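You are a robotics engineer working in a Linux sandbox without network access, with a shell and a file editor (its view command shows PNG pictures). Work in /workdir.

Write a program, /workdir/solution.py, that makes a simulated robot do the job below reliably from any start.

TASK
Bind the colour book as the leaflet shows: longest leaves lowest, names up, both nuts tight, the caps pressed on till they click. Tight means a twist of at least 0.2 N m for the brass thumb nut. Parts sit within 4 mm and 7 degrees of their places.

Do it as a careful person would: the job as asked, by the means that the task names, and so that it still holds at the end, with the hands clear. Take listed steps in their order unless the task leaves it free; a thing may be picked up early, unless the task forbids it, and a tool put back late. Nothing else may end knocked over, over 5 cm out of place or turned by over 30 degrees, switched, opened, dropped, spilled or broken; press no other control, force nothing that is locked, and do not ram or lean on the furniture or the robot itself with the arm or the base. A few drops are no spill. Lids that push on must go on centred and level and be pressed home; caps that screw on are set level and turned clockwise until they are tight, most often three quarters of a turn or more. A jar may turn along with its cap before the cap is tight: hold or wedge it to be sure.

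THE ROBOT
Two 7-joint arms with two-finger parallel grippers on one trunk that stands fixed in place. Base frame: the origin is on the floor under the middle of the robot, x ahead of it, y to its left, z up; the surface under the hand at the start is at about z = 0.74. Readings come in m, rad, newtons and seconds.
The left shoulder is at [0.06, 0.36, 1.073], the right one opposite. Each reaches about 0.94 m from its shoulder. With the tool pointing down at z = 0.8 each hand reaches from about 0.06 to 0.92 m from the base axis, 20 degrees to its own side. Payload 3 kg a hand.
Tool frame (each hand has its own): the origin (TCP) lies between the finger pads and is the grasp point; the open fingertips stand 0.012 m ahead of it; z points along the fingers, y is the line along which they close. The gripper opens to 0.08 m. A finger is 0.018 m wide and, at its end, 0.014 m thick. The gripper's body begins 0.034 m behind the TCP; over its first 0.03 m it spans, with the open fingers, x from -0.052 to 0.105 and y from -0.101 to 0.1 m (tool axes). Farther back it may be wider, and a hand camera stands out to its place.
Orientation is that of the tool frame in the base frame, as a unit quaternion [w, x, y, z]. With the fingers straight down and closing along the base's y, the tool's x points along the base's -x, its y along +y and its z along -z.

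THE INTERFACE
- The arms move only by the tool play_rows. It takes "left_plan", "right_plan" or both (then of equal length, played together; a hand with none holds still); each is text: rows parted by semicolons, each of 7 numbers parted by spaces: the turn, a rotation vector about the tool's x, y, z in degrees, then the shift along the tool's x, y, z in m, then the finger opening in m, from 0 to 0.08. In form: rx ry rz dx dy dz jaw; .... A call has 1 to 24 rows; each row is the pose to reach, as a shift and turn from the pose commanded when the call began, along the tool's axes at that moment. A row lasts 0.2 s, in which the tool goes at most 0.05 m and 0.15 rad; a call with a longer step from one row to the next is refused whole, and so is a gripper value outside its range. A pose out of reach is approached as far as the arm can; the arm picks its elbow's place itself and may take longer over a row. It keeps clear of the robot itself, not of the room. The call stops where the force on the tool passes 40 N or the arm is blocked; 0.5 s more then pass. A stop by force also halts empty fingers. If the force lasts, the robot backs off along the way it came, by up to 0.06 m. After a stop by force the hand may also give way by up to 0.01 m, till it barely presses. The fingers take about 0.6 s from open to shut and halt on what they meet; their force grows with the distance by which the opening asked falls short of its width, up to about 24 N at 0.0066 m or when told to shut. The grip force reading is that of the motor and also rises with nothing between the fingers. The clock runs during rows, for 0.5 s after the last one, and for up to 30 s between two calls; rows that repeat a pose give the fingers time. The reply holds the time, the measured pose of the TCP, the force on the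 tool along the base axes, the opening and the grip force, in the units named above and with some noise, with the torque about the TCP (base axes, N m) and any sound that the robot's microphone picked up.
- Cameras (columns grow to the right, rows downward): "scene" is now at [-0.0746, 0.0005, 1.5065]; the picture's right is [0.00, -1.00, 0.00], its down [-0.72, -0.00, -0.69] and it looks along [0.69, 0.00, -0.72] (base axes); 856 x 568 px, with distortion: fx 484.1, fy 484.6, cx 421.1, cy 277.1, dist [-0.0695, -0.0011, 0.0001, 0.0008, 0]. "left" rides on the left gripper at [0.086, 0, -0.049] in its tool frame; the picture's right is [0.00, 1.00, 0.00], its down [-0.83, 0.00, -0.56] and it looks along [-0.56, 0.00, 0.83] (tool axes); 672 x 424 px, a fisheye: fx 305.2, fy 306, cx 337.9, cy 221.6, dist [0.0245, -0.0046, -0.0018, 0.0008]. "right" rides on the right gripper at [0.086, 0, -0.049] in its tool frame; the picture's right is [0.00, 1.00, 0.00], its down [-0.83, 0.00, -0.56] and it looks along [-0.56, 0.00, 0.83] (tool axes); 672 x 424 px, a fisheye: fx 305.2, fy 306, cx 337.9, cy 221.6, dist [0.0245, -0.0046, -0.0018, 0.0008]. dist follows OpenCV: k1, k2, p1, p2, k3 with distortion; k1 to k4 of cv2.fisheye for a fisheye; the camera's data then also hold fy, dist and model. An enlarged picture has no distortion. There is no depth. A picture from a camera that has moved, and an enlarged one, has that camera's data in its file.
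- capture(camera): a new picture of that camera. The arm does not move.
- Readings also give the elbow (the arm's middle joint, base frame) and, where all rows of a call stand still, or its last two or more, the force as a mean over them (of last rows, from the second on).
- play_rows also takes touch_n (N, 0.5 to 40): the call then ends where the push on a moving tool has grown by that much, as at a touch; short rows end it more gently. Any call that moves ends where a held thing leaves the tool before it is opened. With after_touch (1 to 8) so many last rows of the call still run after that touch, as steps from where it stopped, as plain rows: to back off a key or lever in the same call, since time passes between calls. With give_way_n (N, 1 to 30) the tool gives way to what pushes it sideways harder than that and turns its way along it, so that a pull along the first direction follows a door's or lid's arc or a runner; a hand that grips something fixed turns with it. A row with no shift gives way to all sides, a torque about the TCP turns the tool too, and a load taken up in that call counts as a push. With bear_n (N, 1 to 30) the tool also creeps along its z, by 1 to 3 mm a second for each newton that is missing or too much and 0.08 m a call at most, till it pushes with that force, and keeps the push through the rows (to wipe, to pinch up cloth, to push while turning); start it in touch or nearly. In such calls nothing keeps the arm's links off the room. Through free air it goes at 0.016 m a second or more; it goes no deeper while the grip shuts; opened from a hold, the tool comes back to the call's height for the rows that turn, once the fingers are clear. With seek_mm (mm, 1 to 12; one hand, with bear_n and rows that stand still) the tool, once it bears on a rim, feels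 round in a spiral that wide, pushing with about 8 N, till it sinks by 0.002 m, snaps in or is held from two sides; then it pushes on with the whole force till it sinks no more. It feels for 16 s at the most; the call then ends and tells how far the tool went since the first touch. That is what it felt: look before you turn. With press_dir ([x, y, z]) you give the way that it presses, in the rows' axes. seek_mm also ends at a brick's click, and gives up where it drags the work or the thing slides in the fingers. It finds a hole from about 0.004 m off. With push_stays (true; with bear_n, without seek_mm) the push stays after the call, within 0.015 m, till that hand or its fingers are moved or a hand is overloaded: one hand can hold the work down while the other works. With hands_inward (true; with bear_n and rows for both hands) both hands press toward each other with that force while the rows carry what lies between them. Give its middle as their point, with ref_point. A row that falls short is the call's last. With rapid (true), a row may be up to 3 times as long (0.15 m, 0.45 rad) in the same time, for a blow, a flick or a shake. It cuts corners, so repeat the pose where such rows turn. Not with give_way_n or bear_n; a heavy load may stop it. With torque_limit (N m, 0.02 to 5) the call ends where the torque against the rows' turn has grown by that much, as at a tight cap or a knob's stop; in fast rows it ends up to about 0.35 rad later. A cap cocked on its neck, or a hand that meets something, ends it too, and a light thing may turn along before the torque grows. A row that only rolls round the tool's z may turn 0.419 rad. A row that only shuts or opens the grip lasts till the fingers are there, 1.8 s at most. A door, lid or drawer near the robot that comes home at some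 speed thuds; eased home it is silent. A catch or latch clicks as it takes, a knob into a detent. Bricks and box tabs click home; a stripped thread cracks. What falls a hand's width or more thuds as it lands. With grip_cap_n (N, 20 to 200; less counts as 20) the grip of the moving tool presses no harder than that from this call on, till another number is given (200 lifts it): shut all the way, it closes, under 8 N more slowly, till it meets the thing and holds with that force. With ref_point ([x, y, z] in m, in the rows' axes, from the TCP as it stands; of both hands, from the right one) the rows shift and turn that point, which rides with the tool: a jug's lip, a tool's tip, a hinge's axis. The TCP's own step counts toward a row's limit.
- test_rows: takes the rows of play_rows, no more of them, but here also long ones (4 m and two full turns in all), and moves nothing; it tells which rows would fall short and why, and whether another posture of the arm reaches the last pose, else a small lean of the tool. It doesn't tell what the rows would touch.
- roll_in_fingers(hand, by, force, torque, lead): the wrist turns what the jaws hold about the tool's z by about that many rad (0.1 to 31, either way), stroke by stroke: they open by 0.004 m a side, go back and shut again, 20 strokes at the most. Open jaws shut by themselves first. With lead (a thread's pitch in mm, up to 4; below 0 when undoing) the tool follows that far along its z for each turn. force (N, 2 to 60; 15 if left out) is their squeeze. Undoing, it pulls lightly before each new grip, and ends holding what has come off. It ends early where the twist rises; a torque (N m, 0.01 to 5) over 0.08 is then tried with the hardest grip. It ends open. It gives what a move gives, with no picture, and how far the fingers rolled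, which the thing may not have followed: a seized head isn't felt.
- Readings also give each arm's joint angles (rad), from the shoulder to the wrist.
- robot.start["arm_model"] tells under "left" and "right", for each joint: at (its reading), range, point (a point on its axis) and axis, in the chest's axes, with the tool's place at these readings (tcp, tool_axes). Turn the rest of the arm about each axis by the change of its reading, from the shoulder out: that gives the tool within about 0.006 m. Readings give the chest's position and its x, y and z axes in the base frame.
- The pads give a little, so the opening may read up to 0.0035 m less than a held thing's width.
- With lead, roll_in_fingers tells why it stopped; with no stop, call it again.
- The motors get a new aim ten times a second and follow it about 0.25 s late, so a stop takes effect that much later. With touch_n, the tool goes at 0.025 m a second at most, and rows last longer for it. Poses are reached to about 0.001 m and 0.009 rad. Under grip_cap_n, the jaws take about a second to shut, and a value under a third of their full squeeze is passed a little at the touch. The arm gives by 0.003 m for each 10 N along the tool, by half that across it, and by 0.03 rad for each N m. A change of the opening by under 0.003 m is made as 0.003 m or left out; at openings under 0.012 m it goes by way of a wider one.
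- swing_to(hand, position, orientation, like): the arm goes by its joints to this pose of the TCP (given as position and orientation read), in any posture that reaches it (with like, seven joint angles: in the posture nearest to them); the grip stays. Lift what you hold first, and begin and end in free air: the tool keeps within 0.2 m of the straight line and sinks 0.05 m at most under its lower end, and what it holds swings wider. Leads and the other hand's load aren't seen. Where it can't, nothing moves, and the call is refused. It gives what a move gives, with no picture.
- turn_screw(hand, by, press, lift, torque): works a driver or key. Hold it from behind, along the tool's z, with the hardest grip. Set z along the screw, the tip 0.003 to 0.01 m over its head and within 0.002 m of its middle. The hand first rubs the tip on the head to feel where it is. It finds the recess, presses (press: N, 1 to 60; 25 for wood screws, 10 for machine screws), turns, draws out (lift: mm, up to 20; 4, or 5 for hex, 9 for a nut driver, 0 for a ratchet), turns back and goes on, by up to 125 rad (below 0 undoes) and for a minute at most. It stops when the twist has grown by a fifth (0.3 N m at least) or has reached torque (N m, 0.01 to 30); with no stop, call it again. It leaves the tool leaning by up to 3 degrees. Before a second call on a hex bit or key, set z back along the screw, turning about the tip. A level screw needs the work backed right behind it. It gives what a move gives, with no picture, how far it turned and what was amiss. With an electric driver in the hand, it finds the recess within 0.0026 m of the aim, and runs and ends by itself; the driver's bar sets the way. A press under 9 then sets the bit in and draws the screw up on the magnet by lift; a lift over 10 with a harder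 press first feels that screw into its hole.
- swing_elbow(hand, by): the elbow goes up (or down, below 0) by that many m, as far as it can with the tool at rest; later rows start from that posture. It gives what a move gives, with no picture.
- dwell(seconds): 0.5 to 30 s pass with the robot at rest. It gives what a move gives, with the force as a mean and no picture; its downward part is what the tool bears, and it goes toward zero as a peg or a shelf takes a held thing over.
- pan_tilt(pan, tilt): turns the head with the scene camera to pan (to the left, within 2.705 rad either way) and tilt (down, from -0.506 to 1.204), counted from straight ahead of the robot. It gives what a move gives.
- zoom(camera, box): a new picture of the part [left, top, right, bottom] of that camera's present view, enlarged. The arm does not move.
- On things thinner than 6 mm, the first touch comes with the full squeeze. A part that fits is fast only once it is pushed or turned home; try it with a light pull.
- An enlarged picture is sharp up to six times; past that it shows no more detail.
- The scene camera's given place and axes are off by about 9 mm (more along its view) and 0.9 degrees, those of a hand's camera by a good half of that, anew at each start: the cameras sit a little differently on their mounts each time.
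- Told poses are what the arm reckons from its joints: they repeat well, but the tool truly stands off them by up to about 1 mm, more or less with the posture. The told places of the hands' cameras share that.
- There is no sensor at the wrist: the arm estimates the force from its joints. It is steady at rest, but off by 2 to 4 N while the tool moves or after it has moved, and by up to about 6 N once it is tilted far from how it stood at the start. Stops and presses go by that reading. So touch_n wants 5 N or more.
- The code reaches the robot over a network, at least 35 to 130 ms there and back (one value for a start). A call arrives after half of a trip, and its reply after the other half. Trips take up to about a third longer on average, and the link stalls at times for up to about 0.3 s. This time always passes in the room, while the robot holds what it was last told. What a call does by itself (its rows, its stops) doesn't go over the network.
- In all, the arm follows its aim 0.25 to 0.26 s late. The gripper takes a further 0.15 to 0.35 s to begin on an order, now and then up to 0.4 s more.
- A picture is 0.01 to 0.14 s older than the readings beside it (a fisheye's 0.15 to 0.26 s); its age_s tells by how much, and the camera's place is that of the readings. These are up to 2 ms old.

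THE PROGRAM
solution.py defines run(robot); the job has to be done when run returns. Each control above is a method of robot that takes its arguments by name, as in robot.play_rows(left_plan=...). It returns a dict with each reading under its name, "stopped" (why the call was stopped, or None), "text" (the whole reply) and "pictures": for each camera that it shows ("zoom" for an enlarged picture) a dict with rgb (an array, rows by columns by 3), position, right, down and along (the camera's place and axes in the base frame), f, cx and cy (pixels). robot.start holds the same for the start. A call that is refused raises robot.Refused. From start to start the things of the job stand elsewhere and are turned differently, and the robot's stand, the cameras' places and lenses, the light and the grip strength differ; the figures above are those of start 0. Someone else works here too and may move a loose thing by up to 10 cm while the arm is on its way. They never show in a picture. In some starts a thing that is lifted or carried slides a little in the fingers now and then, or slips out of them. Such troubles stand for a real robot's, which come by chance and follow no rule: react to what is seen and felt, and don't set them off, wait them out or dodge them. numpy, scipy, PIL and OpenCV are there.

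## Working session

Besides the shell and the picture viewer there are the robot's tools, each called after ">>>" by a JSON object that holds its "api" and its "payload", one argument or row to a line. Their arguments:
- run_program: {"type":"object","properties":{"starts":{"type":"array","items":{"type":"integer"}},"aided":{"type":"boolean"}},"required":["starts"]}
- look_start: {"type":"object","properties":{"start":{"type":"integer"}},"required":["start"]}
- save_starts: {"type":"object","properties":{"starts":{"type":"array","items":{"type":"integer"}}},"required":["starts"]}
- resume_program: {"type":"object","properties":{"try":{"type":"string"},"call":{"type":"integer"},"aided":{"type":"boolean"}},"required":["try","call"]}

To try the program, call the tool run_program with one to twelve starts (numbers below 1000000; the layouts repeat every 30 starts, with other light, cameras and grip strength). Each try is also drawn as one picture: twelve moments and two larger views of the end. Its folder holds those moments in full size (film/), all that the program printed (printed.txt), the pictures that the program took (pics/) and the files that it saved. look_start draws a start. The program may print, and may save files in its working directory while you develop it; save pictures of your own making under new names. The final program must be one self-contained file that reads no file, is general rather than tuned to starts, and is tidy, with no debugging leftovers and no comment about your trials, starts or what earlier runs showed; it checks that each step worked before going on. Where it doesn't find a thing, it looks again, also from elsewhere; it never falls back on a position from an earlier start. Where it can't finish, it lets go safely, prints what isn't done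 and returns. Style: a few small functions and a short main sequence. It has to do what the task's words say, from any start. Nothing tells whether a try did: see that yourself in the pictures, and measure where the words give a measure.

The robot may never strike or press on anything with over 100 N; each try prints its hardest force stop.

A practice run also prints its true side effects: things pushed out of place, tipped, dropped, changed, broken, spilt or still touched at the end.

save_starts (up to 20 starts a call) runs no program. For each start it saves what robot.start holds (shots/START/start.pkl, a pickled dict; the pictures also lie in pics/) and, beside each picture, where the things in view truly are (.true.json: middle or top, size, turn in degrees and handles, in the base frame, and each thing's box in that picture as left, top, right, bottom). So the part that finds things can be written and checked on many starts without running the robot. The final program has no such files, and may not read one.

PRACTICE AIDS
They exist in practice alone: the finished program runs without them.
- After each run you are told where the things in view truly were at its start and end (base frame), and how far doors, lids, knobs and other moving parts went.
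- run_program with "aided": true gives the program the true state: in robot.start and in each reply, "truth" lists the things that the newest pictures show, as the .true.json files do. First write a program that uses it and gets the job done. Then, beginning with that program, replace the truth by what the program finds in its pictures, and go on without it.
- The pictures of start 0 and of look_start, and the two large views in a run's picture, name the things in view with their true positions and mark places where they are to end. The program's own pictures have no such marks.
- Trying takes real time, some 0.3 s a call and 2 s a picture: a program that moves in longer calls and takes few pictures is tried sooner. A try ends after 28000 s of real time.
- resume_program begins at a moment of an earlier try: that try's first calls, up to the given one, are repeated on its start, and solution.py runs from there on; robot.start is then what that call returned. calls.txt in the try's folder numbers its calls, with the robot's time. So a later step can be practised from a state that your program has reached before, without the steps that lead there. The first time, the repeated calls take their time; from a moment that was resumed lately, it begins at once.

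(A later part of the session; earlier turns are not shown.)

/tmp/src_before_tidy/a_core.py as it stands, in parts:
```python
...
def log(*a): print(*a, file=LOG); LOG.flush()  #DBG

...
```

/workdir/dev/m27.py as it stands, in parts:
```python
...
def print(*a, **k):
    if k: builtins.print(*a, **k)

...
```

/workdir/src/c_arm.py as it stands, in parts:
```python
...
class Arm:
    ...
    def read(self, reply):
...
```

```bash
cd /workdir; ls src tools; wc -l src/*.py; cat tools/build.sh
```

```text
src:
a_core.py
b_plates.py
c_arm.py
d_survey.py
e_stack.py
f_small.py
g_mount.py
h_bench.py
i_main.py

tools:
brief.sh
build.sh
ev.sh
lg.sh
mont.py
res.sh
shots.py
tq.sh
xs.sh
  194 src/a_core.py
  310 src/b_plates.py
  282 src/c_arm.py
  179 src/d_survey.py
  253 src/e_stack.py
  232 src/f_small.py
  334 src/g_mount.py
   87 src/h_bench.py
   12 src/i_main.py
 1883 total
#!/bin/bash
# build.sh [extra main]  -> dev build ; build.sh final -> stripped
cd /workdir
if [ "$1" = final ]; then cat src/*.py | grep -v '#DBG' > solution.py; else cat src/*.py $1 > solution.py; fi
python3 -m py_compile solution.py
```

```bash
cd /workdir; cat src/c_arm.py
```

```text
# ---------------------------------------------------------------- the arms

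LONGEST_STRETCH = 0.712


def pad_corner(lean):
    """The finger pads' lowest corner in the tool frame; for an upright hand, the middle of their lower edge."""
    return np.array([-0.009 * np.clip(lean / 8, -1, 1), 0, 0.013])


def hand_boxes(jaw):
    """The half of the hand at y > 0 as boxes in the tool frame: housing, two cameras, finger, finger tip and wrist."""
    w = jaw / 2
    return np.array([[(-0.024, 0, -0.1), (0.024, 0.101, -0.034)],
                     [(-0.052, 0, -0.08), (-0.02, 0.016, -0.04)],
                     [(0.06, 0, -0.07), (0.102, 0.016, -0.039)],
                     [(-0.01, w + 0.006, -0.034), (0.01, w + 0.026, -0.014)],
                     [(-0.009, w, -0.014), (0.009, w + 0.014, 0.012)],
                     [(-0.05, 0, -0.25), (0.05, 0.05, -0.1)]])


def beside_hand(pose, points):
    """Points in the tool frame, mirrored to the half at y > 0."""
    points = carry(np.linalg.inv(pose.matrix), points)[:, None]
    points[..., 1] = np.abs(points[..., 1])
    return points


def clearance(pose, jaw, points):
    """How near the hand comes to any of these points."""
    points, (low, high) = beside_hand(pose, points), hand_boxes(jaw).transpose(1, 0, 2)
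    return np.linalg.norm(np.maximum(np.maximum(low - points, points - high), 0), axis=2).min()


def intrusion(pose, shut, gape, points):
    """How far short of a pose these points would stop the hand on its way in, at any opening between these two."""
    points, low, high = beside_hand(pose, points), hand_boxes(shut)[:, 0], hand_boxes(gape)[:, 1]
    ahead = ((points > low - 0.0015) & (points < high + 0.0015))[..., :2].all(2)
    return np.max(ahead * (high[:, 2] - points[..., 2]), initial=0)


def post_lines(board, posts=POSTS):
    return carry(board, np.vstack([np.linspace(post * [1, 1, 0], post, 24) for post in posts]))


def leg(start, end, speed=1.0):
    """Poses for the rows from one pose to another, starting and ending softly."""
    turn = np.linalg.norm(end.angles - start.angles)
    count = int(max(np.linalg.norm(end.position - start.position) / 0.044, turn / 7.6) / speed) + 1
    shares = np.cumsum([0.5] + [1.0] * (count - 1) + [0.4, 0.1])
    return [start.towards(end, share) for share in shares / shares[-1]]


class Arm:
    def __init__(self, robot, side):
        self.robot, self.side = robot, side
        self.outward = 1 if side == "left" else -1
        self.shoulder = np.array([0.06, 0.36 * self.outward, 1.073])
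        self.pose, self.jaw, self.held = Pose(None, 140.0 * self.outward, 0.0), 0.08, 0.0
        self.source, self.sounds = None, ""
        self.read(robot.start)
        self.aim = self.T
        self.mount = np.linalg.inv(self.T) @ camera_frame(robot.start["pictures"][side])
        self.lens = robot.start["pictures"][side]
        self.fix = np.zeros(6)
        self.board = None
        self.partner = None

    def call(self, control, **arguments):
        try:
            reply = getattr(self.robot, control)(**arguments)
        except self.robot.Refused as refusal:
            raise Trouble(f"the robot refuses {control}: {refusal}") from None
        self.sounds += str(reply.get("heard", ""))
        return reply

    def read(self, reply):
        w, *xyz = reply[self.side + "_orientation"]
        self.T = np.eye(4)
        self.T[:3, :3] = Rotation.from_quat([*xyz, w]).as_matrix()
        self.T[:3, 3] = reply[self.side + "_position"]
        self.pose = self.pose_of(self.T)
        self.width = reply[self.side + "_width"]
        self.force = np.array(reply[self.side + "_force"])
        self.moment = np.array(reply[self.side + "_moment"])  #DBG
        self.joints = reply[self.side + "_joint angles"]
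        self.stopped = reply["stopped"]
        self.reply = reply  #DBG

    def pose_of(self, T):
        yaw, roll, pitch = Rotation.from_matrix((T @ FINGERS_DOWN)[:3, :3]).as_euler("ZXY", degrees=True)
        return Pose(T[:3, 3].copy(), wrap(yaw, self.pose.yaw), -pitch, roll)

    @property
    def asked(self):
        return self.pose_of(self.aim)

    def plan(self, rows):
        """The text for rows given as (pose, opening); their turns are counted on past half a turn."""
        steps = [(step_between(self.aim, pose.matrix), jaw) for pose, jaw in rows]
        for (before, _), (step, _) in zip(steps, steps[1:]):
            if np.linalg.norm(step[:3] - before[:3]) > np.pi:
                step[:3] -= 2 * np.pi * unit(step[:3])
        return {self.side + "_plan": "; ".join(
            " ".join(f"{v:.5f}" for v in (*np.degrees(step[:3]), *step[3:], jaw)) for step, jaw in steps)}

    def can_reach(self, *poses):
        reply = self.call("test_rows", **self.plan([(pose, self.jaw) for pose in poses]))
        return "would fall short" not in reply["text"]

    def can_visit(self, poses):
        """Whether the hand can come down to these poses one after another; its joints' ends depend on the way."""
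        self.take_turn()
        way = [self.asked]
        for pose in poses:
            above = pose.at_height(0.87)
            way += [way[-1].towards(above, share) for share in (0.3, 0.65, 1)] + [pose, above]
        return self.can_reach(*way[1:])

    def play(self, rows, **options):
        self.jaw = rows[-1][1]
        reply = self.call("play_rows", **self.plan(rows), **options)
        self.read(reply)
        self.partner.read(reply)
        if self.stopped:
            self.partner.aim = self.partner.T
        if "out of reach" in reply["text"] and self.off(rows[-1][0]) > 0.002:
            self.stopped = self.stopped or "out of reach"
        self.aim = self.T if self.stopped else rows[-1][0].matrix
        if "out of reach" in reply["text"]: log('   SHORT', [l for l in reply['text'].split('\n') if 'out of reach' in l])  #DBG
        r = self.reply; log('   ', self.side[0], len(rows), 'err', ((self.pose.position - rows[-1][0].position) * 1e3).round(1), round(self.pose.yaw - rows[-1][0].yaw, 1), round(self.pose.lean - rows[-1][0].lean, 1), 'at', self.pose.position, round(self.pose.yaw), round(self.pose.lean), round(self.pose.roll, 1), 'f', self.force, 'w', self.width, r[self.side + '_gripper_force'], 'j', np.round(r[self.side + '_joint angles'], 1), r['clock'], options or '', (self.stopped or '')[:70], {k: v for k, v in r.items() if k[:4] not in ('left', 'righ', 'ches', 'head', 'text', 'cloc', 'stop', 'pict', 'trut')} or '')  #DBG
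        if self.held and self.width < self.held - 0.005:
            self.held = 0.0
            raise Trouble("a part slipped out of the fingers")

    def go(self, target, jaw=None, speed=1.0, **options):
        """Move in a straight line; tells whether the hand got there without being stopped."""
        jaw = self.jaw if jaw is None or self.held else jaw
        for pieces in range(len(leg(self.asked, target, speed)) // 21 + 1, 0, -1):
            poses = leg(self.asked, self.asked.towards(target, 1 / pieces), speed)
            self.play([(pose, jaw) for pose in poses + poses[-1:]][:24], **options)
            if self.stopped:
                return False
        return True

    def off(self, target):
        """How far the fingers' surroundings are from where a pose would have them."""
        turn = np.radians(np.linalg.norm(self.pose.angles - target.angles))
        return np.linalg.norm(self.pose.position - target.position) + 0.04 * turn

    def recheck(self, share):
        """In free air: take up a share of the difference between where the hand is and where it was sent."""
        self.aim = nudged(self.aim, step_between(self.aim, self.T) * share)

    def reach(self, target, jaw=None, within=0.004):
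        """Move through free air, and correct till the hand is there."""
        for _ in range(3):
            self.go(target, jaw)
            there = self.off(target) < within
            self.recheck(0.3 if there else 1.0)
            if there:
                return
            if self.off(target) > 0.008 or np.linalg.norm(self.force) > 12:
                break
        if self.off(target) > max(within, 0.005):
            raise Trouble(f"the {self.side} hand does not get to {target.position.round(3)}")

    def cross(self, target, jaw=None, within=0.004):
        """Move at height, drawing the arm in on the way where the straight line is out of reach."""
        limit = max(LONGEST_STRETCH, self.stretch(self.asked), self.stretch(target)) + 0.001
        inward = (self.shoulder - target.position) * [1, 1, 0]
        for pull in np.arange(0, 0.3, 0.02):
            via = self.asked.towards(target, 0.5).shifted(pull * inward)
            if max(map(self.stretch, leg(self.asked, via) + leg(via, target))) < limit:
                break
        if pull:
            self.go(via, jaw)
        self.reach(target, jaw, within)

    def travel(self, target, jaw=None, within=0.004, height=0.87):
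        """Rise, cross over and come down."""
        if abs(self.joints[2]) > 1.5:
            self.park()
        height = max(height, target.position[2])
        if self.pose.position[2] < height - 0.02:
            self.reach(self.pose.at_height(height))
        if target.position[2] < height - 0.02:
            self.cross(target.at_height(height), jaw)
        self.cross(target, jaw, within)

    def skim(self, poses, obstacles, gap):
        """Carry a thing low through these poses, unless the hand would come too near to obstacles or overreach."""
        way = [pose for ends in zip(poses, poses[1:]) for pose in leg(*ends, 0.2)]
        log('skim', min(clearance(pose, self.width, obstacles) for pose in way).round(4), max(map(self.stretch, way)).round(4))  #DBG
        if all(clearance(pose, self.width, obstacles) > gap and self.stretch(pose) < LONGEST_STRETCH + 0.002
               for pose in way):
            for pose in poses:
                if not self.go(pose):
                    return
                self.recheck(0.3)

    def fingers(self, jaw):
        self.held = 0.0
        self.play([(self.asked, jaw)] * 2)

    def grip(self, least, most):
        """Shut the fingers; tells whether they hold a thing of about the expected size."""
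        self.fingers(0.0)
        if least < self.width < most:
            self.held, self.source = self.width, self.pose
        return bool(self.held)

    def let_go(self):
        """Put back what the hand holds where it was taken from, and stand aside."""
        if self.held:
            self.travel(self.source.shifted(0.02 * UP))
            self.go(self.source.shifted(0.0005 * UP), speed=0.1, touch_n=7)
        if 0.003 < self.width and self.jaw < 0.07 and self.pose.position[2] < 0.85:
            self.fingers(self.width + 0.007)
        self.park()

    def park(self):
        """Stand aside, and unwind the arm if the elbow has wandered round the shoulder or the wrist has flipped."""
        rest = Pose(np.array([0.62, 0.46 * self.outward, 0.98]), 40.0 * self.outward, 10.0)
        if self.off(rest) > 0.02:
            self.reach(self.pose.at_height(max(self.pose.position[2], 0.93)), within=0.015)
            self.go(rest)
        if abs(self.joints[2]) > 0.4 or abs(self.joints[4]) > 1.5:
            x, y, z, w = Rotation.from_matrix(rest.matrix[:3, :3]).as_quat()
            self.read(self.call("swing_to", hand=self.side, position=rest.position.tolist(), orientation=[w, x, y, z],
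                                like=[0.15, 0.2, 0.0, 2.1, 0.0, 0.8, -2.2]))
            log('   swing', self.pose.position, self.pose.angles, self.joints, self.reply['clock'], self.stopped)  #DBG
        self.aim = self.T

    def take_turn(self):
        self.partner.park()

    def look(self, points=None):
        """A new picture, enlarged round the points if some are given."""
        if points is None:
            picture = self.call("capture", camera=self.side)["pictures"][self.side]
        else:
            uv = View(self.lens).project(points, nudged(self.T @ self.mount, self.fix))
            size = np.array(self.lens["rgb"].shape[1::-1])
            half = np.clip(np.ptp(uv, axis=0).max() / 2 + 8, 50, 160)
            middle = np.clip((uv.min(0) + uv.max(0)) / 2, half, size - 1 - half)
            box = [int(v) for v in (*(middle - half), *(middle + half))]
            picture = self.call("zoom", camera=self.side, box=box)["pictures"]["zoom"]
        SHOTS[0] += 1; log('  shot', SHOTS[0]); pickle.dump(dict(picture={k: v for k, v in picture.items() if k != 'rgb'}, jpg=cv2.imencode('.png', picture['rgb'])[1], fix=self.fix, tool=self.T, opening=self.width), open('shot%03d.pkl' % SHOTS[0], 'wb'))  #DBG
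        return View(picture, self.fix, self.T, self.width)

    @property
    def eye(self):
        return nudged(self.T @ self.mount, self.fix)[:3, 3]

    def note_board(self, board):
        self.board = self.partner.board = board

    def within_reach(self, pose):
        """The pose, drawn towards the shoulder as far as need be."""
        while self.stretch(pose) > LONGEST_STRETCH:
            pose = pose.shifted((self.shoulder - pose.position) * [0.01, 0.01, 0])
        return pose

    def bearing(self, place):
        return heading(np.asarray(place) - self.shoulder)

    def can_turn_to(self, pose):
        return -15 < (pose.yaw - self.bearing(pose.position)) * self.outward < 275

    def looking_at(self, place, distance, yaw=0.0, lean=28.0):
        """The pose with a place in the middle of the camera's picture."""
        return pose_putting(carry(nudged(self.mount, self.fix), [0, 0, distance]), np.asarray(place), yaw, lean)

    def stretch(self, pose):
        """How far the wrist is from the shoulder at best; the arm's straight length is 0.719 m."""
        axis = pose.matrix[:3, 2]
        line = pose.position - 0.207 * axis - self.shoulder
        along = line @ axis
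        return np.hypot(along, np.linalg.norm(line - along * axis) - 0.088)
```

```bash
cd /workdir; ls runs/070_start68; grep -a -n -i "stop" runs/070_start68/printed.txt | cut -c1-300 | head; grep -a -n -i "force" runs/070_start68/calls.txt | head -5 | cut -c1-300; head -5 runs/070_start68/calls.txt | cut -c1-300
```

```text
calls.txt
film
film.png
log.txt
pics
printed.txt
shot001.pkl
shot002.pkl
shot003.pkl
shot004.pkl
shot005.pkl
shot006.pkl
shot007.pkl
shot008.pkl
shot009.pkl
shot010.pkl
shot011.pkl
shot012.pkl
shot013.pkl
shot014.pkl
shot015.pkl
shot016.pkl
shot017.pkl
shot018.pkl
shot019.pkl
shot020.pkl
shot021.pkl
shot022.pkl
shot023.pkl
shot024.pkl
shot025.pkl
shot026.pkl
shot027.pkl
shot028.pkl
shot029.pkl
shot030.pkl
shot031.pkl
shot032.pkl
shot033.pkl
shot034.pkl
shot035.pkl
shot036.pkl
shot037.pkl
shot038.pkl
shot039.pkl
shot040.pkl
shot041.pkl
shot042.pkl
shot043.pkl
shot044.pkl
shot045.pkl
shot046.pkl
shot047.pkl
shot048.pkl
shot049.pkl
shot050.pkl
shot051.pkl
shot052.pkl
shot053.pkl
shot054.pkl
shot055.pkl
shot056.pkl
shot057.pkl
shot058.pkl
shot059.pkl
shot060.pkl
shot061.pkl
shot062.pkl
shot063.pkl
shot064.pkl
shot065.pkl
shot066.pkl
shot067.pkl
shot068.pkl
shot069.pkl
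shot070.pkl
shot071.pkl
shot072.pkl
shot073.pkl
shot074.pkl
shot075.pkl
shot076.pkl
shot077.pkl
shot078.pkl
shot079.pkl
shot080.pkl
shot081.pkl
shot082.pkl
shot083.pkl
shot084.pkl
shot085.pkl
shot086.pkl
shot087.pkl
shot088.pkl
shot089.pkl
shot090.pkl
shot091.pkl
shot092.pkl
shot093.pkl
shot094.pkl
shot095.pkl
shot096.pkl
shot097.pkl
shot098.pkl
shot099.pkl
shot100.pkl
shot101.pkl
shot102.pkl
shot103.pkl
shot104.pkl
shot105.pkl
shot106.pkl
shot107.pkl
shot108.pkl
shot109.pkl
shot110.pkl
shot111.pkl
shot112.pkl
shot113.pkl
shot114.pkl
shot115.pkl
shot116.pkl
shot117.pkl
shot118.pkl
solution.py
1 1.4 s play_rows
2 4.5 s play_rows
3 7.7 s play_rows
4 11.3 s play_rows
5 14.8 s play_rows
```

```bash
cd /workdir; cat runs/070_start68/printed.txt | cut -c1-300 | head -20; grep -a -n "^ *[lr] [0-9]* err" runs/070_start68/log.txt | grep -a -i -E "\} [a-z]| [a-z]{3,} [a-z]{2,} [a-z]{2,}" | cut -c1-360 | grep -a -v "touch" | head -20
```

```text
The book is bound.
```

```bash
cd /workdir; cat src/g_mount.py src/h_bench.py src/i_main.py
```

```text
# ---------------------------------------------------------------- bringing nuts and caps to their posts

NUT_GAPE = 0.035
MOUNTING_LEANS = (25, 33, 42)
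TURNING_LEANS = (-25, -20, -15, -8, 0, 10, 20, 30, 36, 42, 47)


def leaflet_points(board):
    y, z = np.meshgrid(np.arange(-0.32, 0.1, 0.02), np.arange(0, 0.2, 0.02))
    return board[:3, 3] + np.stack([LEAFLET + 0.55 * z, y, z + TABLE - BOARD], -1).reshape(-1, 3)


def hindrance(arm, pose, jaw, obstacles):
    """By how much a pose is out of reach, too low for the hand's cameras, or too near to things."""
    corners = np.array([(box[i, 0], 0, box[1, 2]) for box in hand_boxes(jaw)[:3] for i in (0, 1)])
    return max(0, arm.stretch(pose) - LONGEST_STRETCH, MAT + 0.003 - carry(pose.matrix, corners)[:, 2].min(),
               0.005 - clearance(pose, jaw, obstacles))


def ground_heights(part, points):
    """How high the ground is under points near a part: the tray's where the picture shows wood, else the table's."""
    colours = part.ground.colours(points[None] * [1, 1, 0] + MAT * UP)[0]
    wood = colours[:, 0] - colours[:, 2] > 0.35
    return np.maximum(np.where(wood, MAT, TABLE), part.middle[2] - part.kind.depth(part.axis) - 0.001)


def holds_on(arm, part):
    """Poses that take a part by its wall or its ends with the finger tips just over the ground.

    For want of room it may be taken with the pads' front edges."""
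    kind, bearing = part.kind, arm.bearing(part.middle)
    square = heading(arm.board[:, 0] if abs(part.axis[2]) > 0.99 else part.axis)
    soles = np.array([(x, side * (kind.radius + y), 0.013) for x in (-0.01, 0, 0.01)
                      for side in (-1, 1) for y in (0.004, 0.012, 0.02)])
    ways = [(kind.turn_point, 0, lean) for lean in TURNING_LEANS] + [(kind.turn_point, 0.006, lean) for lean in (0, 10)]
    ways += [(kind.mount_point, 0, lean) for lean in MOUNTING_LEANS if part.is_upright]
    for (point, forward, lean), turn in itertools.product(ways, range(0, 360, 15)):
        yaw = wrap(square + turn, bearing + 140 * arm.outward)
        pose = pose_putting(np.add(point, [forward, 0, 0]), part.middle, yaw, lean)
        if arm.can_turn_to(pose):
            tips = carry(pose.matrix, soles)
            yield pose.shifted(max(0, (ground_heights(part, tips) - tips[:, 2]).max() + 0.001) * UP), point


def righting_lean(held):
    """The lean at which a held part stands most nearly upright, and the tilt that it has then."""
    return min(((lean, tilt_of(Pose(np.zeros(3), 0, lean).matrix[:3, :3] @ held.axis)) for lean in TURNING_LEANS),
               key=lambda item: item[1])


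def mounting_pose(arm, point, post, lean):
    """The pose of least yaw in which the arm gets a point of its tool over a post, or None.

    At the greatest lean the wrist may flip on the way and run against its joints' ends."""
    tip = carry(arm.board, post) + 0.007 * UP
    poses = (pose_putting(point, tip, yaw, lean) for yaw in np.linspace(heading(arm.board[:, 0]), arm.bearing(tip), 4))
    return next((pose for pose in poses if lean < MOUNTING_LEANS[-1] and arm.stretch(pose) < LONGEST_STRETCH), None)


@dataclass
class Hold:
    """A way to take a part, and the pose in which it then goes on its post; None if it has to be set down first."""
    cost: float
    arm: Arm
    part: Part
    pose: Pose
    mounting: Pose

    def is_in_reach(self):
        return self.arm.can_visit([self.pose, self.mounting] if self.mounting else [self.pose])


def choose_hold(bench, kind, post):
    """The best way to take one of the loose parts of a kind: straight to its post, or else to stand it up."""
    holds = []
    for arm, part in itertools.product(bench.arms, (part for part in bench.loose if part.kind is kind)):
        obstacles = bench.obstacles(but=part)
        for pose, point in holds_on(arm, part):
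            held = part.moved(np.linalg.inv(pose.matrix))
            mounting = mounting_pose(arm, point, post, pose.lean) if point == kind.mount_point else None
            skew = np.degrees(np.arcsin(abs(held.axis[1])))
            amiss = hindrance(arm, pose, 2 * kind.radius + 0.014, obstacles)
            cost = 0 if mounting else 30 + righting_lean(held)[1]
            cost += 4 * min(skew, 90 - skew) + 20000 * amiss + 150 * (amiss > 0.0045)
            cost += 2000 * np.linalg.norm(held.middle - point) + 40000 * max(held.middle[2] - 0.0125, 0)
            cost += 0.05 * abs(pose.lean) + 0.02 * abs(pose.yaw - arm.bearing(part.middle) - 30 * arm.outward)
            cost += 50 * sum(arm is hold.arm and abs(pose.yaw - hold.pose.yaw) < 20 and
                             np.linalg.norm(part.middle - hold.part.middle) < 0.005 for hold in bench.tried)
            holds.append(Hold(cost, arm, part, pose, mounting))
    if not holds:
        raise Trouble(f"no loose {kind.name} is to be seen")
    holds.sort(key=lambda hold: hold.cost)
    hold = next(filter(Hold.is_in_reach, holds[:60]), holds[0])
    log('hold', hold.arm.side, kind.name, hold.part.middle, round(hold.cost, 1), [h is hold for h in holds].index(True), hold.pose.angles.round(), hold.mounting and hold.mounting.yaw, carry(np.linalg.inv(hold.pose.matrix), hold.part.middle))  #DBG
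    return hold


def pick_part(hold):
    """Look once more, then take the part; gives it in the tool's frame."""
    arm, part, gape = hold.arm, hold.part, 2 * hold.part.kind.radius + 0.014
    arm.take_turn()
    arm.travel(hold.pose.shifted(0.03 * UP), jaw=gape)
    seen = seen_near(arm.look(around(part.middle, 0.026)), part, UP)
    if seen is None or np.linalg.norm(seen.middle - part.middle) > 0.005:
        raise Trouble(f"a {part.kind.name} is no longer where it was")
    pose = hold.pose.shifted(seen.middle - part.middle)
    arm.reach(pose.shifted(0.018 * UP), within=0.002)
    if not arm.go(pose, speed=0.25, touch_n=8) or not arm.grip(0.012, 2 * part.kind.radius + 0.004):
        raise Trouble(f"a {part.kind.name} is not to be gripped")
    held = Part(part.kind, seen.middle, UP if part.is_upright else part.axis).moved(np.linalg.inv(arm.T))
    held.middle[1] = 0
    arm.reach(arm.asked.shifted(0.03 * UP))
    return held


def set_down(bench, arm, held):
    """Stand a held part on a free spot of the tray, as upright as the wrist allows; gives the spot."""
    spot, lean, obstacles = bench.free_spot(), righting_lean(held)[0], bench.obstacles()
    poses = []
    for turn in (90, 270, 60, 120, 240, 30, 150, 210):
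        pose = pose_putting(held.middle, spot, arm.bearing(spot) + turn * arm.outward, lean)
        lowest = min(held.moved(pose.matrix).hull[:, 2].min(), carry(pose.matrix, pad_corner(lean))[2])
        poses.append(pose.shifted((MAT + 0.001 - lowest) * UP))
    pose = min(poses, key=lambda pose: hindrance(arm, pose, arm.width + 0.012, obstacles))
    log('set down', spot, pose.angles, hindrance(arm, pose, arm.width + 0.012, obstacles))  #DBG
    arm.travel(pose.shifted(0.012 * UP), within=0.002)
    arm.go(pose, speed=0.08, touch_n=7)
    arm.fingers(arm.width + 0.012)
    arm.reach(arm.asked.shifted(0.03 * UP))
    return spot


def slip_over(bench, arm, held, post, yaw):
    """Measure a held part and its post in one picture, and let it go over the post's tip; tells whether it did."""
    kind, lean, posts = held.kind, arm.asked.lean, POSTS[POSTS[:, 1] * post[1] > 0]

    def over(offset):
        return pose_putting(held.middle, carry(arm.board, post + offset + kind.depth(UP) * UP), yaw, lean)

    aside = np.clip(carry(np.linalg.inv(arm.board), arm.pose.position)[1], -0.19, 0.19) - post[1]
    arm.skim([arm.asked, over([-0.03, aside, 0]).at_height(arm.asked.position[2])], bench.obstacles(), 0.009)
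    arm.travel(over([-0.026, 0, 0.012]), height=over(0.022 * UP).position[2])
    guess = held.moved(arm.T)
    view = arm.look(np.vstack([around(guess.middle, 0.02), *(around(tip, 0.012) for tip in carry(arm.board, posts))]))
    seen, board = seen_near(view, guess, UP, least=0.3, sway=0), fit_board(view, arm.board, posts)
    log('   in hand', seen and (seen.middle - guess.middle) * 1e3)  #DBG
    if board is None:
        raise Trouble("the board is no longer where it was")
    arm.note_board(board)
    if seen is None or np.linalg.norm(seen.middle - guess.middle) > 0.003:
        return False
    held = seen.moved(np.linalg.inv(arm.T))
    for aside in (np.zeros(3), *0.0012 * spokes(6)[[0, 3, 1, 4, 2, 5]]):
        arm.reach(over(aside + 0.004 * UP), within=0.001)
        arm.go(over(aside - 0.0035 * UP), speed=0.04, touch_n=7)
        log('   sunk', (over(0).position - arm.pose.position) * 1e3)  #DBG
        if arm.pose.position[2] < over(-0.0018 * UP).position[2]:
            arm.fingers(arm.width + 0.008)
            arm.reach(arm.asked.shifted(0.02 * UP))
            return True
        arm.go(over(aside + 0.004 * UP), speed=0.1)
    return False


def height_on_post(arm, kind, post):
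    """How high over the bar a part of this kind stands on a post, or None if there is none."""
    tip = carry(arm.board, post)
    pose = pose_putting(kind.mount_point, tip + 0.025 * UP, heading(arm.board[:, 0]), 22.0)
    arm.travel(arm.within_reach(pose), jaw=NUT_GAPE, height=0.855)
    part = Part(kind, tip * [1, 1, 0] + (BAR_SEAT + 0.004 + kind.depth(UP)) * UP, UP)
    seen = seen_near(arm.look(around(part.middle, 0.03)), part, (tip - arm.eye) * [1, 1, 0], least=0.55, sway=0)
    log('   on post', seen and (seen.middle - part.middle + 0.004 * UP) * 1e3)  #DBG
    if seen is None or np.linalg.norm((seen.middle - tip)[:2]) > 0.003:
        return None
    return seen.middle[2] - kind.depth(UP) - BAR_SEAT


def put_on_post(bench, kind, post):
    """Take a loose part of this kind to a post, by way of a free spot where it lies awkwardly."""
    log('MOUNT', kind.name, post, bench.mishap)  #DBG
    if bench.mishap is not None:
        arm, bench.loose = bench.nearest(carry(bench.board, post))[0], []
        locate_board(arm, POSTS[1:3] if kind is NUT else POSTS[::3])
        if height_on_post(arm, kind, post) is not None:
            return
    for _ in range(7):
        if not any(part.kind is kind for part in bench.loose):
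            bench.loose = find_parts(bench, bench.wanted)
        hold = choose_hold(bench, kind, post)
        bench.loose.remove(hold.part)
        bench.tried.append(hold)
        held = pick_part(hold)
        if hold.mounting and slip_over(bench, hold.arm, held, post, hold.mounting.yaw):
            if height_on_post(hold.arm, kind, post) is None:
                break
            return
        part = examine(hold.arm, kind, set_down(bench, hold.arm, held) + 0.008 * UP)
        bench.loose += [part] if part else []
    raise Trouble(f"a {kind.name} does not go on its post")


# ---------------------------------------------------------------- tightening and pressing home

HOLDING = 28.0


def touch_board(arm, post):
    """Set shut fingers on the board's margin across from a post, leaning away from it."""
    spot = carry(arm.board, [-0.118, 0.083 * arm.outward, 0])
    pose = pose_putting(pad_corner(-15), spot, heading(spot - carry(arm.board, post)), -15)
    arm.take_turn()
    arm.travel(pose.shifted(0.018 * UP), jaw=0.0, within=0.0015)
    if arm.go(pose.shifted(-0.01 * UP), speed=0.1, touch_n=6):
        raise Trouble("the board is not under the holding hand")
    log('touched', (arm.pose.position - pose.position) * 1e3)  #DBG


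def bear_down(arm, slack):
    """Press the board to the tray with no push sideways, which would drag it."""
    inward = unit((arm.shoulder - arm.pose.position) * [1, 1, 0])
    for _ in range(4):
        missing = HOLDING * UP - arm.force
        if np.linalg.norm(missing) < slack:
            return
        arm.go(arm.asked.shifted((0.4 * missing[2] * inward - missing) / 2200), speed=0.1)
    if arm.force[2] < HOLDING / 2:
        raise Trouble("the board is not under the holding hand")


def strokes_for(arm, post):
    """Ways to turn a nut clockwise, as poses 8 degrees apart, the best first: in reach and off the next post.

    They span one or two of the nut's eight lobes, so that each new grip finds it as the last one did."""
    plain_posts = post_lines(arm.board, POSTS[1:3])

    def pose_at(turn, lean):
        pose = pose_putting(NUT.turn_point, carry(arm.board, post), heading(arm.board[:, 0]) + turn * arm.outward, lean)
        return pose.shifted((BAR_SEAT + 0.004 - carry(pose.matrix, pad_corner(lean))[2]) * UP)

    ways = [(96, 138, 0), *itertools.product([48], range(138, 163, 4), (0, -10, -20, -25, -30, -35, -40, -45))]
    ranked = []
    for span, most, lean in ways:
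        poses = [pose_at(turn, lean) for turn in range(most - span, most + 1, 8)][::-arm.outward]
        amiss = max(max(0, arm.stretch(pose) - LONGEST_STRETCH, 0.0048 - clearance(pose, NUT_GAPE, plain_posts))
                    for pose in poses)
        ranked.append((60000 * amiss + most - lean - span, poses))
    return [poses for _, poses in sorted(ranked, key=lambda way: way[0])]


def turn_nut(arm, stroke):
    """Swing back, grip the nut and turn it bit by bit. Gives how far off the hand's axis it was along the pads,
    which shows in how the hand is pulled aside; or None if it is so tight that the pads ride up its lobes."""
    back = [pose for pose in stroke[::-1] if pose.yaw > arm.asked.yaw + 1]
    arm.play([(pose, NUT_GAPE) for pose in [arm.asked] + back])
    arm.recheck(0.4)
    arm.play([(stroke[0], NUT_GAPE), (stroke[0], 0.0)])
    least, pulled = arm.width, arm.pose.position - stroke[0].position
    log('X', 0, arm.width, arm.moment[2], ((arm.pose.position - arm.asked.position) * 1e3).round(1), arm.partner.force, arm.partner.pose.position)  #DBG
    for k in range(1, len(stroke), 2):
        arm.play([(pose, 0.0) for pose in stroke[k:k + 2]])
        least = min(least, arm.width)
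        log('X', k * 8 + 8, arm.width, arm.moment[2], ((arm.pose.position - arm.asked.position) * 1e3).round(1), arm.partner.force, arm.partner.pose.position)  #DBG
        if arm.stopped or arm.width < 2 * NUT.radius - 0.004:
            raise Trouble("a nut does not turn as it should")
        if arm.width > least + 0.0006:
            return None
    chord = direction(stroke[0].yaw) - direction(stroke[-1].yaw)
    return (arm.pose.position - stroke[-1].position - pulled) @ chord / (chord @ chord)


def screw_down(arm, post):
    """Turn a nut stroke by stroke till it is tight; gives the number of turns.

    A leaning right hand drags the book on the way that the nut is off its axis, so it aims a little past the nut."""
    strokes = strokes_for(arm, post)
    arm.travel(strokes[0][3].shifted(0.03 * UP), jaw=NUT_GAPE)
    stroke = next((stroke for stroke in strokes[:8] if arm.can_reach(*stroke[3::-1], *stroke)), strokes[0])
    log('stroke', stroke[0].angles, stroke[-1].angles, len(stroke))  #DBG
    arm.reach(stroke[3].shifted(0.025 * UP), within=0.0015)
    if not arm.go(stroke[3], speed=0.2, touch_n=8):
        raise Trouble("the fingers do not get round a nut")
    shift, past = 0.0, 1.5 * (arm.side == "right" and stroke[0].lean < 0)
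    for turns in np.arange(0, 9, (stroke[0].yaw - stroke[-1].yaw) / 360):
        bear_down(arm.partner, 7)
        offset = turn_nut(arm, [pose.shifted(shift * direction(stroke[0].yaw)) for pose in stroke])
        if offset is None:
            log('turns', turns)  #DBG
            return turns
        shift = np.clip((shift + past * (shift + offset)) / 2, -0.005, 0.008)
        log('X 99 0.0 0 [%.1f %.1f]' % (offset * 1e3, shift * 1e3))  #DBG
    raise Trouble("a nut turns on and on")


def tighten(bench, post):
    """Screw a nut down while the other hand holds the book; one that stops too soon is tried once more."""
    arm = bench.left if post[1] > 0 else bench.right
    log('TIGHTEN', arm.side)  #DBG
    locate_board(arm, POSTS[1:3])
    touch_board(arm.partner, post)
    bear_down(arm.partner, 2.5)
    turns = screw_down(arm, post)
    arm.fingers(NUT_GAPE)
    arm.park()
    arm.partner.let_go()
    locate_board(arm, POSTS[1:3])
    height = height_on_post(arm, NUT, post)
    if height is None or height > 0.003 or (turns < 5.3 and bench.mishap is None):
        raise Trouble("a nut does not seem to be down on the bar")


def press_home(bench, post):
    """Push a cap down with shut finger tips till it clicks; it takes only while upright, so they stay over the post."""
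    arm = bench.nearest(carry(bench.board, post))[0]
    log('PRESS', arm.side)  #DBG
    locate_board(arm, POSTS[::3])
    top = carry(arm.board, post + [0.0005, 0, 0.0065])
    poses = [pose_putting(pad_corner(lean), top, arm.bearing(top), lean) for lean in (15, 25, 33)]
    pose = min(poses, key=lambda pose: max(arm.stretch(pose), LONGEST_STRETCH - 0.005))
    arm.travel(pose.shifted(0.005 * UP), jaw=0.0, within=0.001)
    arm.sounds = ""
    arm.go(pose.shifted(-0.002 * UP), speed=0.1)
    start, inward = arm.pose.position, unit((arm.shoulder - top) * [1, 1, 0])
    for step in range(36):
        if "snap" in arm.sounds or "click" in arm.sounds or arm.stopped or arm.pose.position[2] < start[2] - 0.005:
            break
        deeper = 0.0018 * (0.2 * inward - UP) * (arm.force[2] < 34)
        rocking = 0.001 * spokes(6)[step // 2 % 6] * (step > 20)
        arm.go(arm.asked.shifted(deeper + 0.6 * (start + rocking - arm.pose.position) * [1, 1, 0]), speed=0.1)
        log('X', step, ((arm.pose.position - start) * 1e3).round(1), arm.force, arm.sounds)  #DBG
    arm.go(pose.shifted(0.02 * UP), speed=0.3)
    if "snap" not in arm.sounds and "click" not in arm.sounds:
        raise Trouble("a cap does not click")


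# ---------------------------------------------------------------- the job

class Bench:
    """The two arms and what is known of the loose things on the table."""

    def __init__(self, robot):
        self.left, self.right = self.arms = Arm(robot, "left"), Arm(robot, "right")
        self.left.partner, self.right.partner = self.right, self.left
        self.plates, self.loose, self.wanted = [], [], [NUT, NUT, CAP, CAP]
        self.mishap, self.fumbled, self.tried = None, [], []

    @property
    def board(self):
        return self.left.board

    def nearest(self, place):
        return sorted(self.arms, key=lambda arm: np.linalg.norm(place - arm.shoulder))

    def others(self, plate):
        """All plates but this one, each where it is thought to be."""
        others = [other for other in self.plates if other is not plate]
        return [other if other.seat is None else Plate(other.length, self.board @ other.seat, seat=other.seat)
                for other in others]

    def obstacles(self, but=None):
        return np.vstack([book_points(self.board), leaflet_points(self.board), rest_points(self.plates),
                          *(part.hull for part in self.loose if part is not but)])

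    def free_spot(self):
        """Between the rests of a long leaf, where both arms reach best."""
        spots = [carry(leaf.rest, [0.004 - leaf.length / 2, 0, 0]) * [1, 1, 0] + MAT * UP
                 for leaf in self.plates if leaf.length in LENGTHS[:3]]
        spots = [spot for spot in spots if all(np.linalg.norm(spot - part.middle) > 0.05 for part in self.loose)]
        return min(spots, key=lambda spot: np.linalg.norm(spot - self.left.shoulder) / 2
                   + np.linalg.norm(spot - self.right.shoulder))

    def stand_clear(self):
        for arm in sorted(self.arms, key=lambda arm: arm.width < 0.005):
            for _ in range(3):
                try:
                    arm.let_go()
                    break
                except Trouble as trouble:
                    print(f"While the {arm.side} hand stands clear: {trouble}.")

    def persist(self, step, *arguments):
        """Do a step; after trouble, note where the hand was, let go and have the step look at things afresh."""
        self.mishap, self.fumbled = None, []
        for _ in range(6):
            try:
                return step(self, *arguments)
            except Trouble as trouble:
                print(f"Trouble: {trouble}.")
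                log('TROUBLE', trouble)  #DBG
                lower = min(self.arms, key=lambda arm: arm.pose.position[2])
                self.mishap = lower.pose.at_height(BOARD).position
                self.stand_clear()
        raise Trouble("six attempts have failed")


def stack_leaves(bench):
    """The greener leaf of each length goes to the left, the redder to the right."""
    bench.persist(take_stock)
    bench.plates.sort(key=lambda plate: (plate.is_bar, -plate.length, plate.redness))
    for k, leaf in enumerate(bench.plates[:-1]):
        bench.persist(lay_plate, leaf, frame([0, (-1) ** k * 1.5 * PITCH, (k // 2 + 1) * LEAF_THICK]))


def lay_bar(bench):
    bench.persist(lay_plate, bench.plates[-1], frame([0, 0, BAR_SEAT - BOARD]))


def screw_nuts_on(bench):
    for post in POSTS[[3, 0]]:
        bench.persist(put_on_post, NUT, post)
        bench.wanted.remove(NUT)
    for post in POSTS[[0, 3]]:
        bench.persist(tighten, post)


def press_caps_on(bench):
    for post in POSTS[[2, 1]]:
        bench.persist(put_on_post, CAP, post)
        bench.wanted.remove(CAP)
        bench.persist(press_home, post)


def run(robot):
    bench, stages = Bench(robot), [stack_leaves, lay_bar, screw_nuts_on, press_caps_on]
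    try:
        while stages:
            stages[0](bench)
            stages.pop(0)
        print("The book is bound.")
    except Trouble as trouble:
        print(f"Not done, as {trouble}:", ", ".join(stage.__name__.replace("_", " ") for stage in stages))
    bench.stand_clear()
```

```bash
cd /workdir; python3 - <<'E'
import re
L=open('runs/070_start68/log.txt',errors='ignore').read().split('\n')
import numpy as np
for i,l in enumerate(L):
    m=re.search(r" f \[([^\]]*)\]",l)
    if m:
        f=np.array([float(x) for x in m.group(1).split()])
        tail=l.split(']')[-1]
        if np.linalg.norm(f)>33 or 'force' in tail or 'block' in tail or 'passed' in l or 'push' in l:
            print(i,l[:330])
E
echo; grep -a -n -E "^(MOUNT|PRESS|TIGHTEN|TROUBLE|turns)" runs/070_start68/log.txt
```

```text
204     r 4 err [-1.5  0.2  1.6] -0.5 0.0 at [ 0.7956 -0.3077  0.7713] 0 25 -0.1 f [-1.  -0.5 -1.4] w 0.0599 0.1 j [ 0.1  0.9 -0.1  1.7 -0.   0.1 -3. ] 232.4 {'touch_n': 10} stopped in row 4 (right hand): the force on the tool passed its limit  
635     r 10 err [ 0.2 -0.3  8.8] 0.0 0.0 at [ 0.6672 -0.1076  0.7752] -133 -15 -0.1 f [-0.5 -0.5 -1.1] w 0.0 22.7 j [ 0.3  0.7  0.1  1.9  0.3  0.3 -0.7] 725.4 {'touch_n': 6} stopped in row 7 (right hand): the force on the tool changed by as muc 
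1165     l 10 err [ 0.2 -0.5  8. ] -0.0 -0.1 at [0.6675 0.0492 0.7749] 132 -15 -0.0 f [-2.5  0.4 -1. ] w 0.0 24.8 j [ 0.2  0.8  0.2  1.8 -0.1  0.3 -0.3] 1130.7 {'touch_n': 6} stopped in row 7 (left hand): the force on the tool changed by as much 

519:MOUNT nut [ 0.     -0.048   0.0565] None
593:MOUNT nut [0.     0.048  0.0565] None
622:TIGHTEN left
1139:turns 6.533333333333333
1154:TIGHTEN right
1566:turns 6.4
1581:MOUNT cap [ 0.     -0.024   0.0545] None
1611:PRESS right
1632:MOUNT cap [0.     0.024  0.0545] None
1663:PRESS right
```

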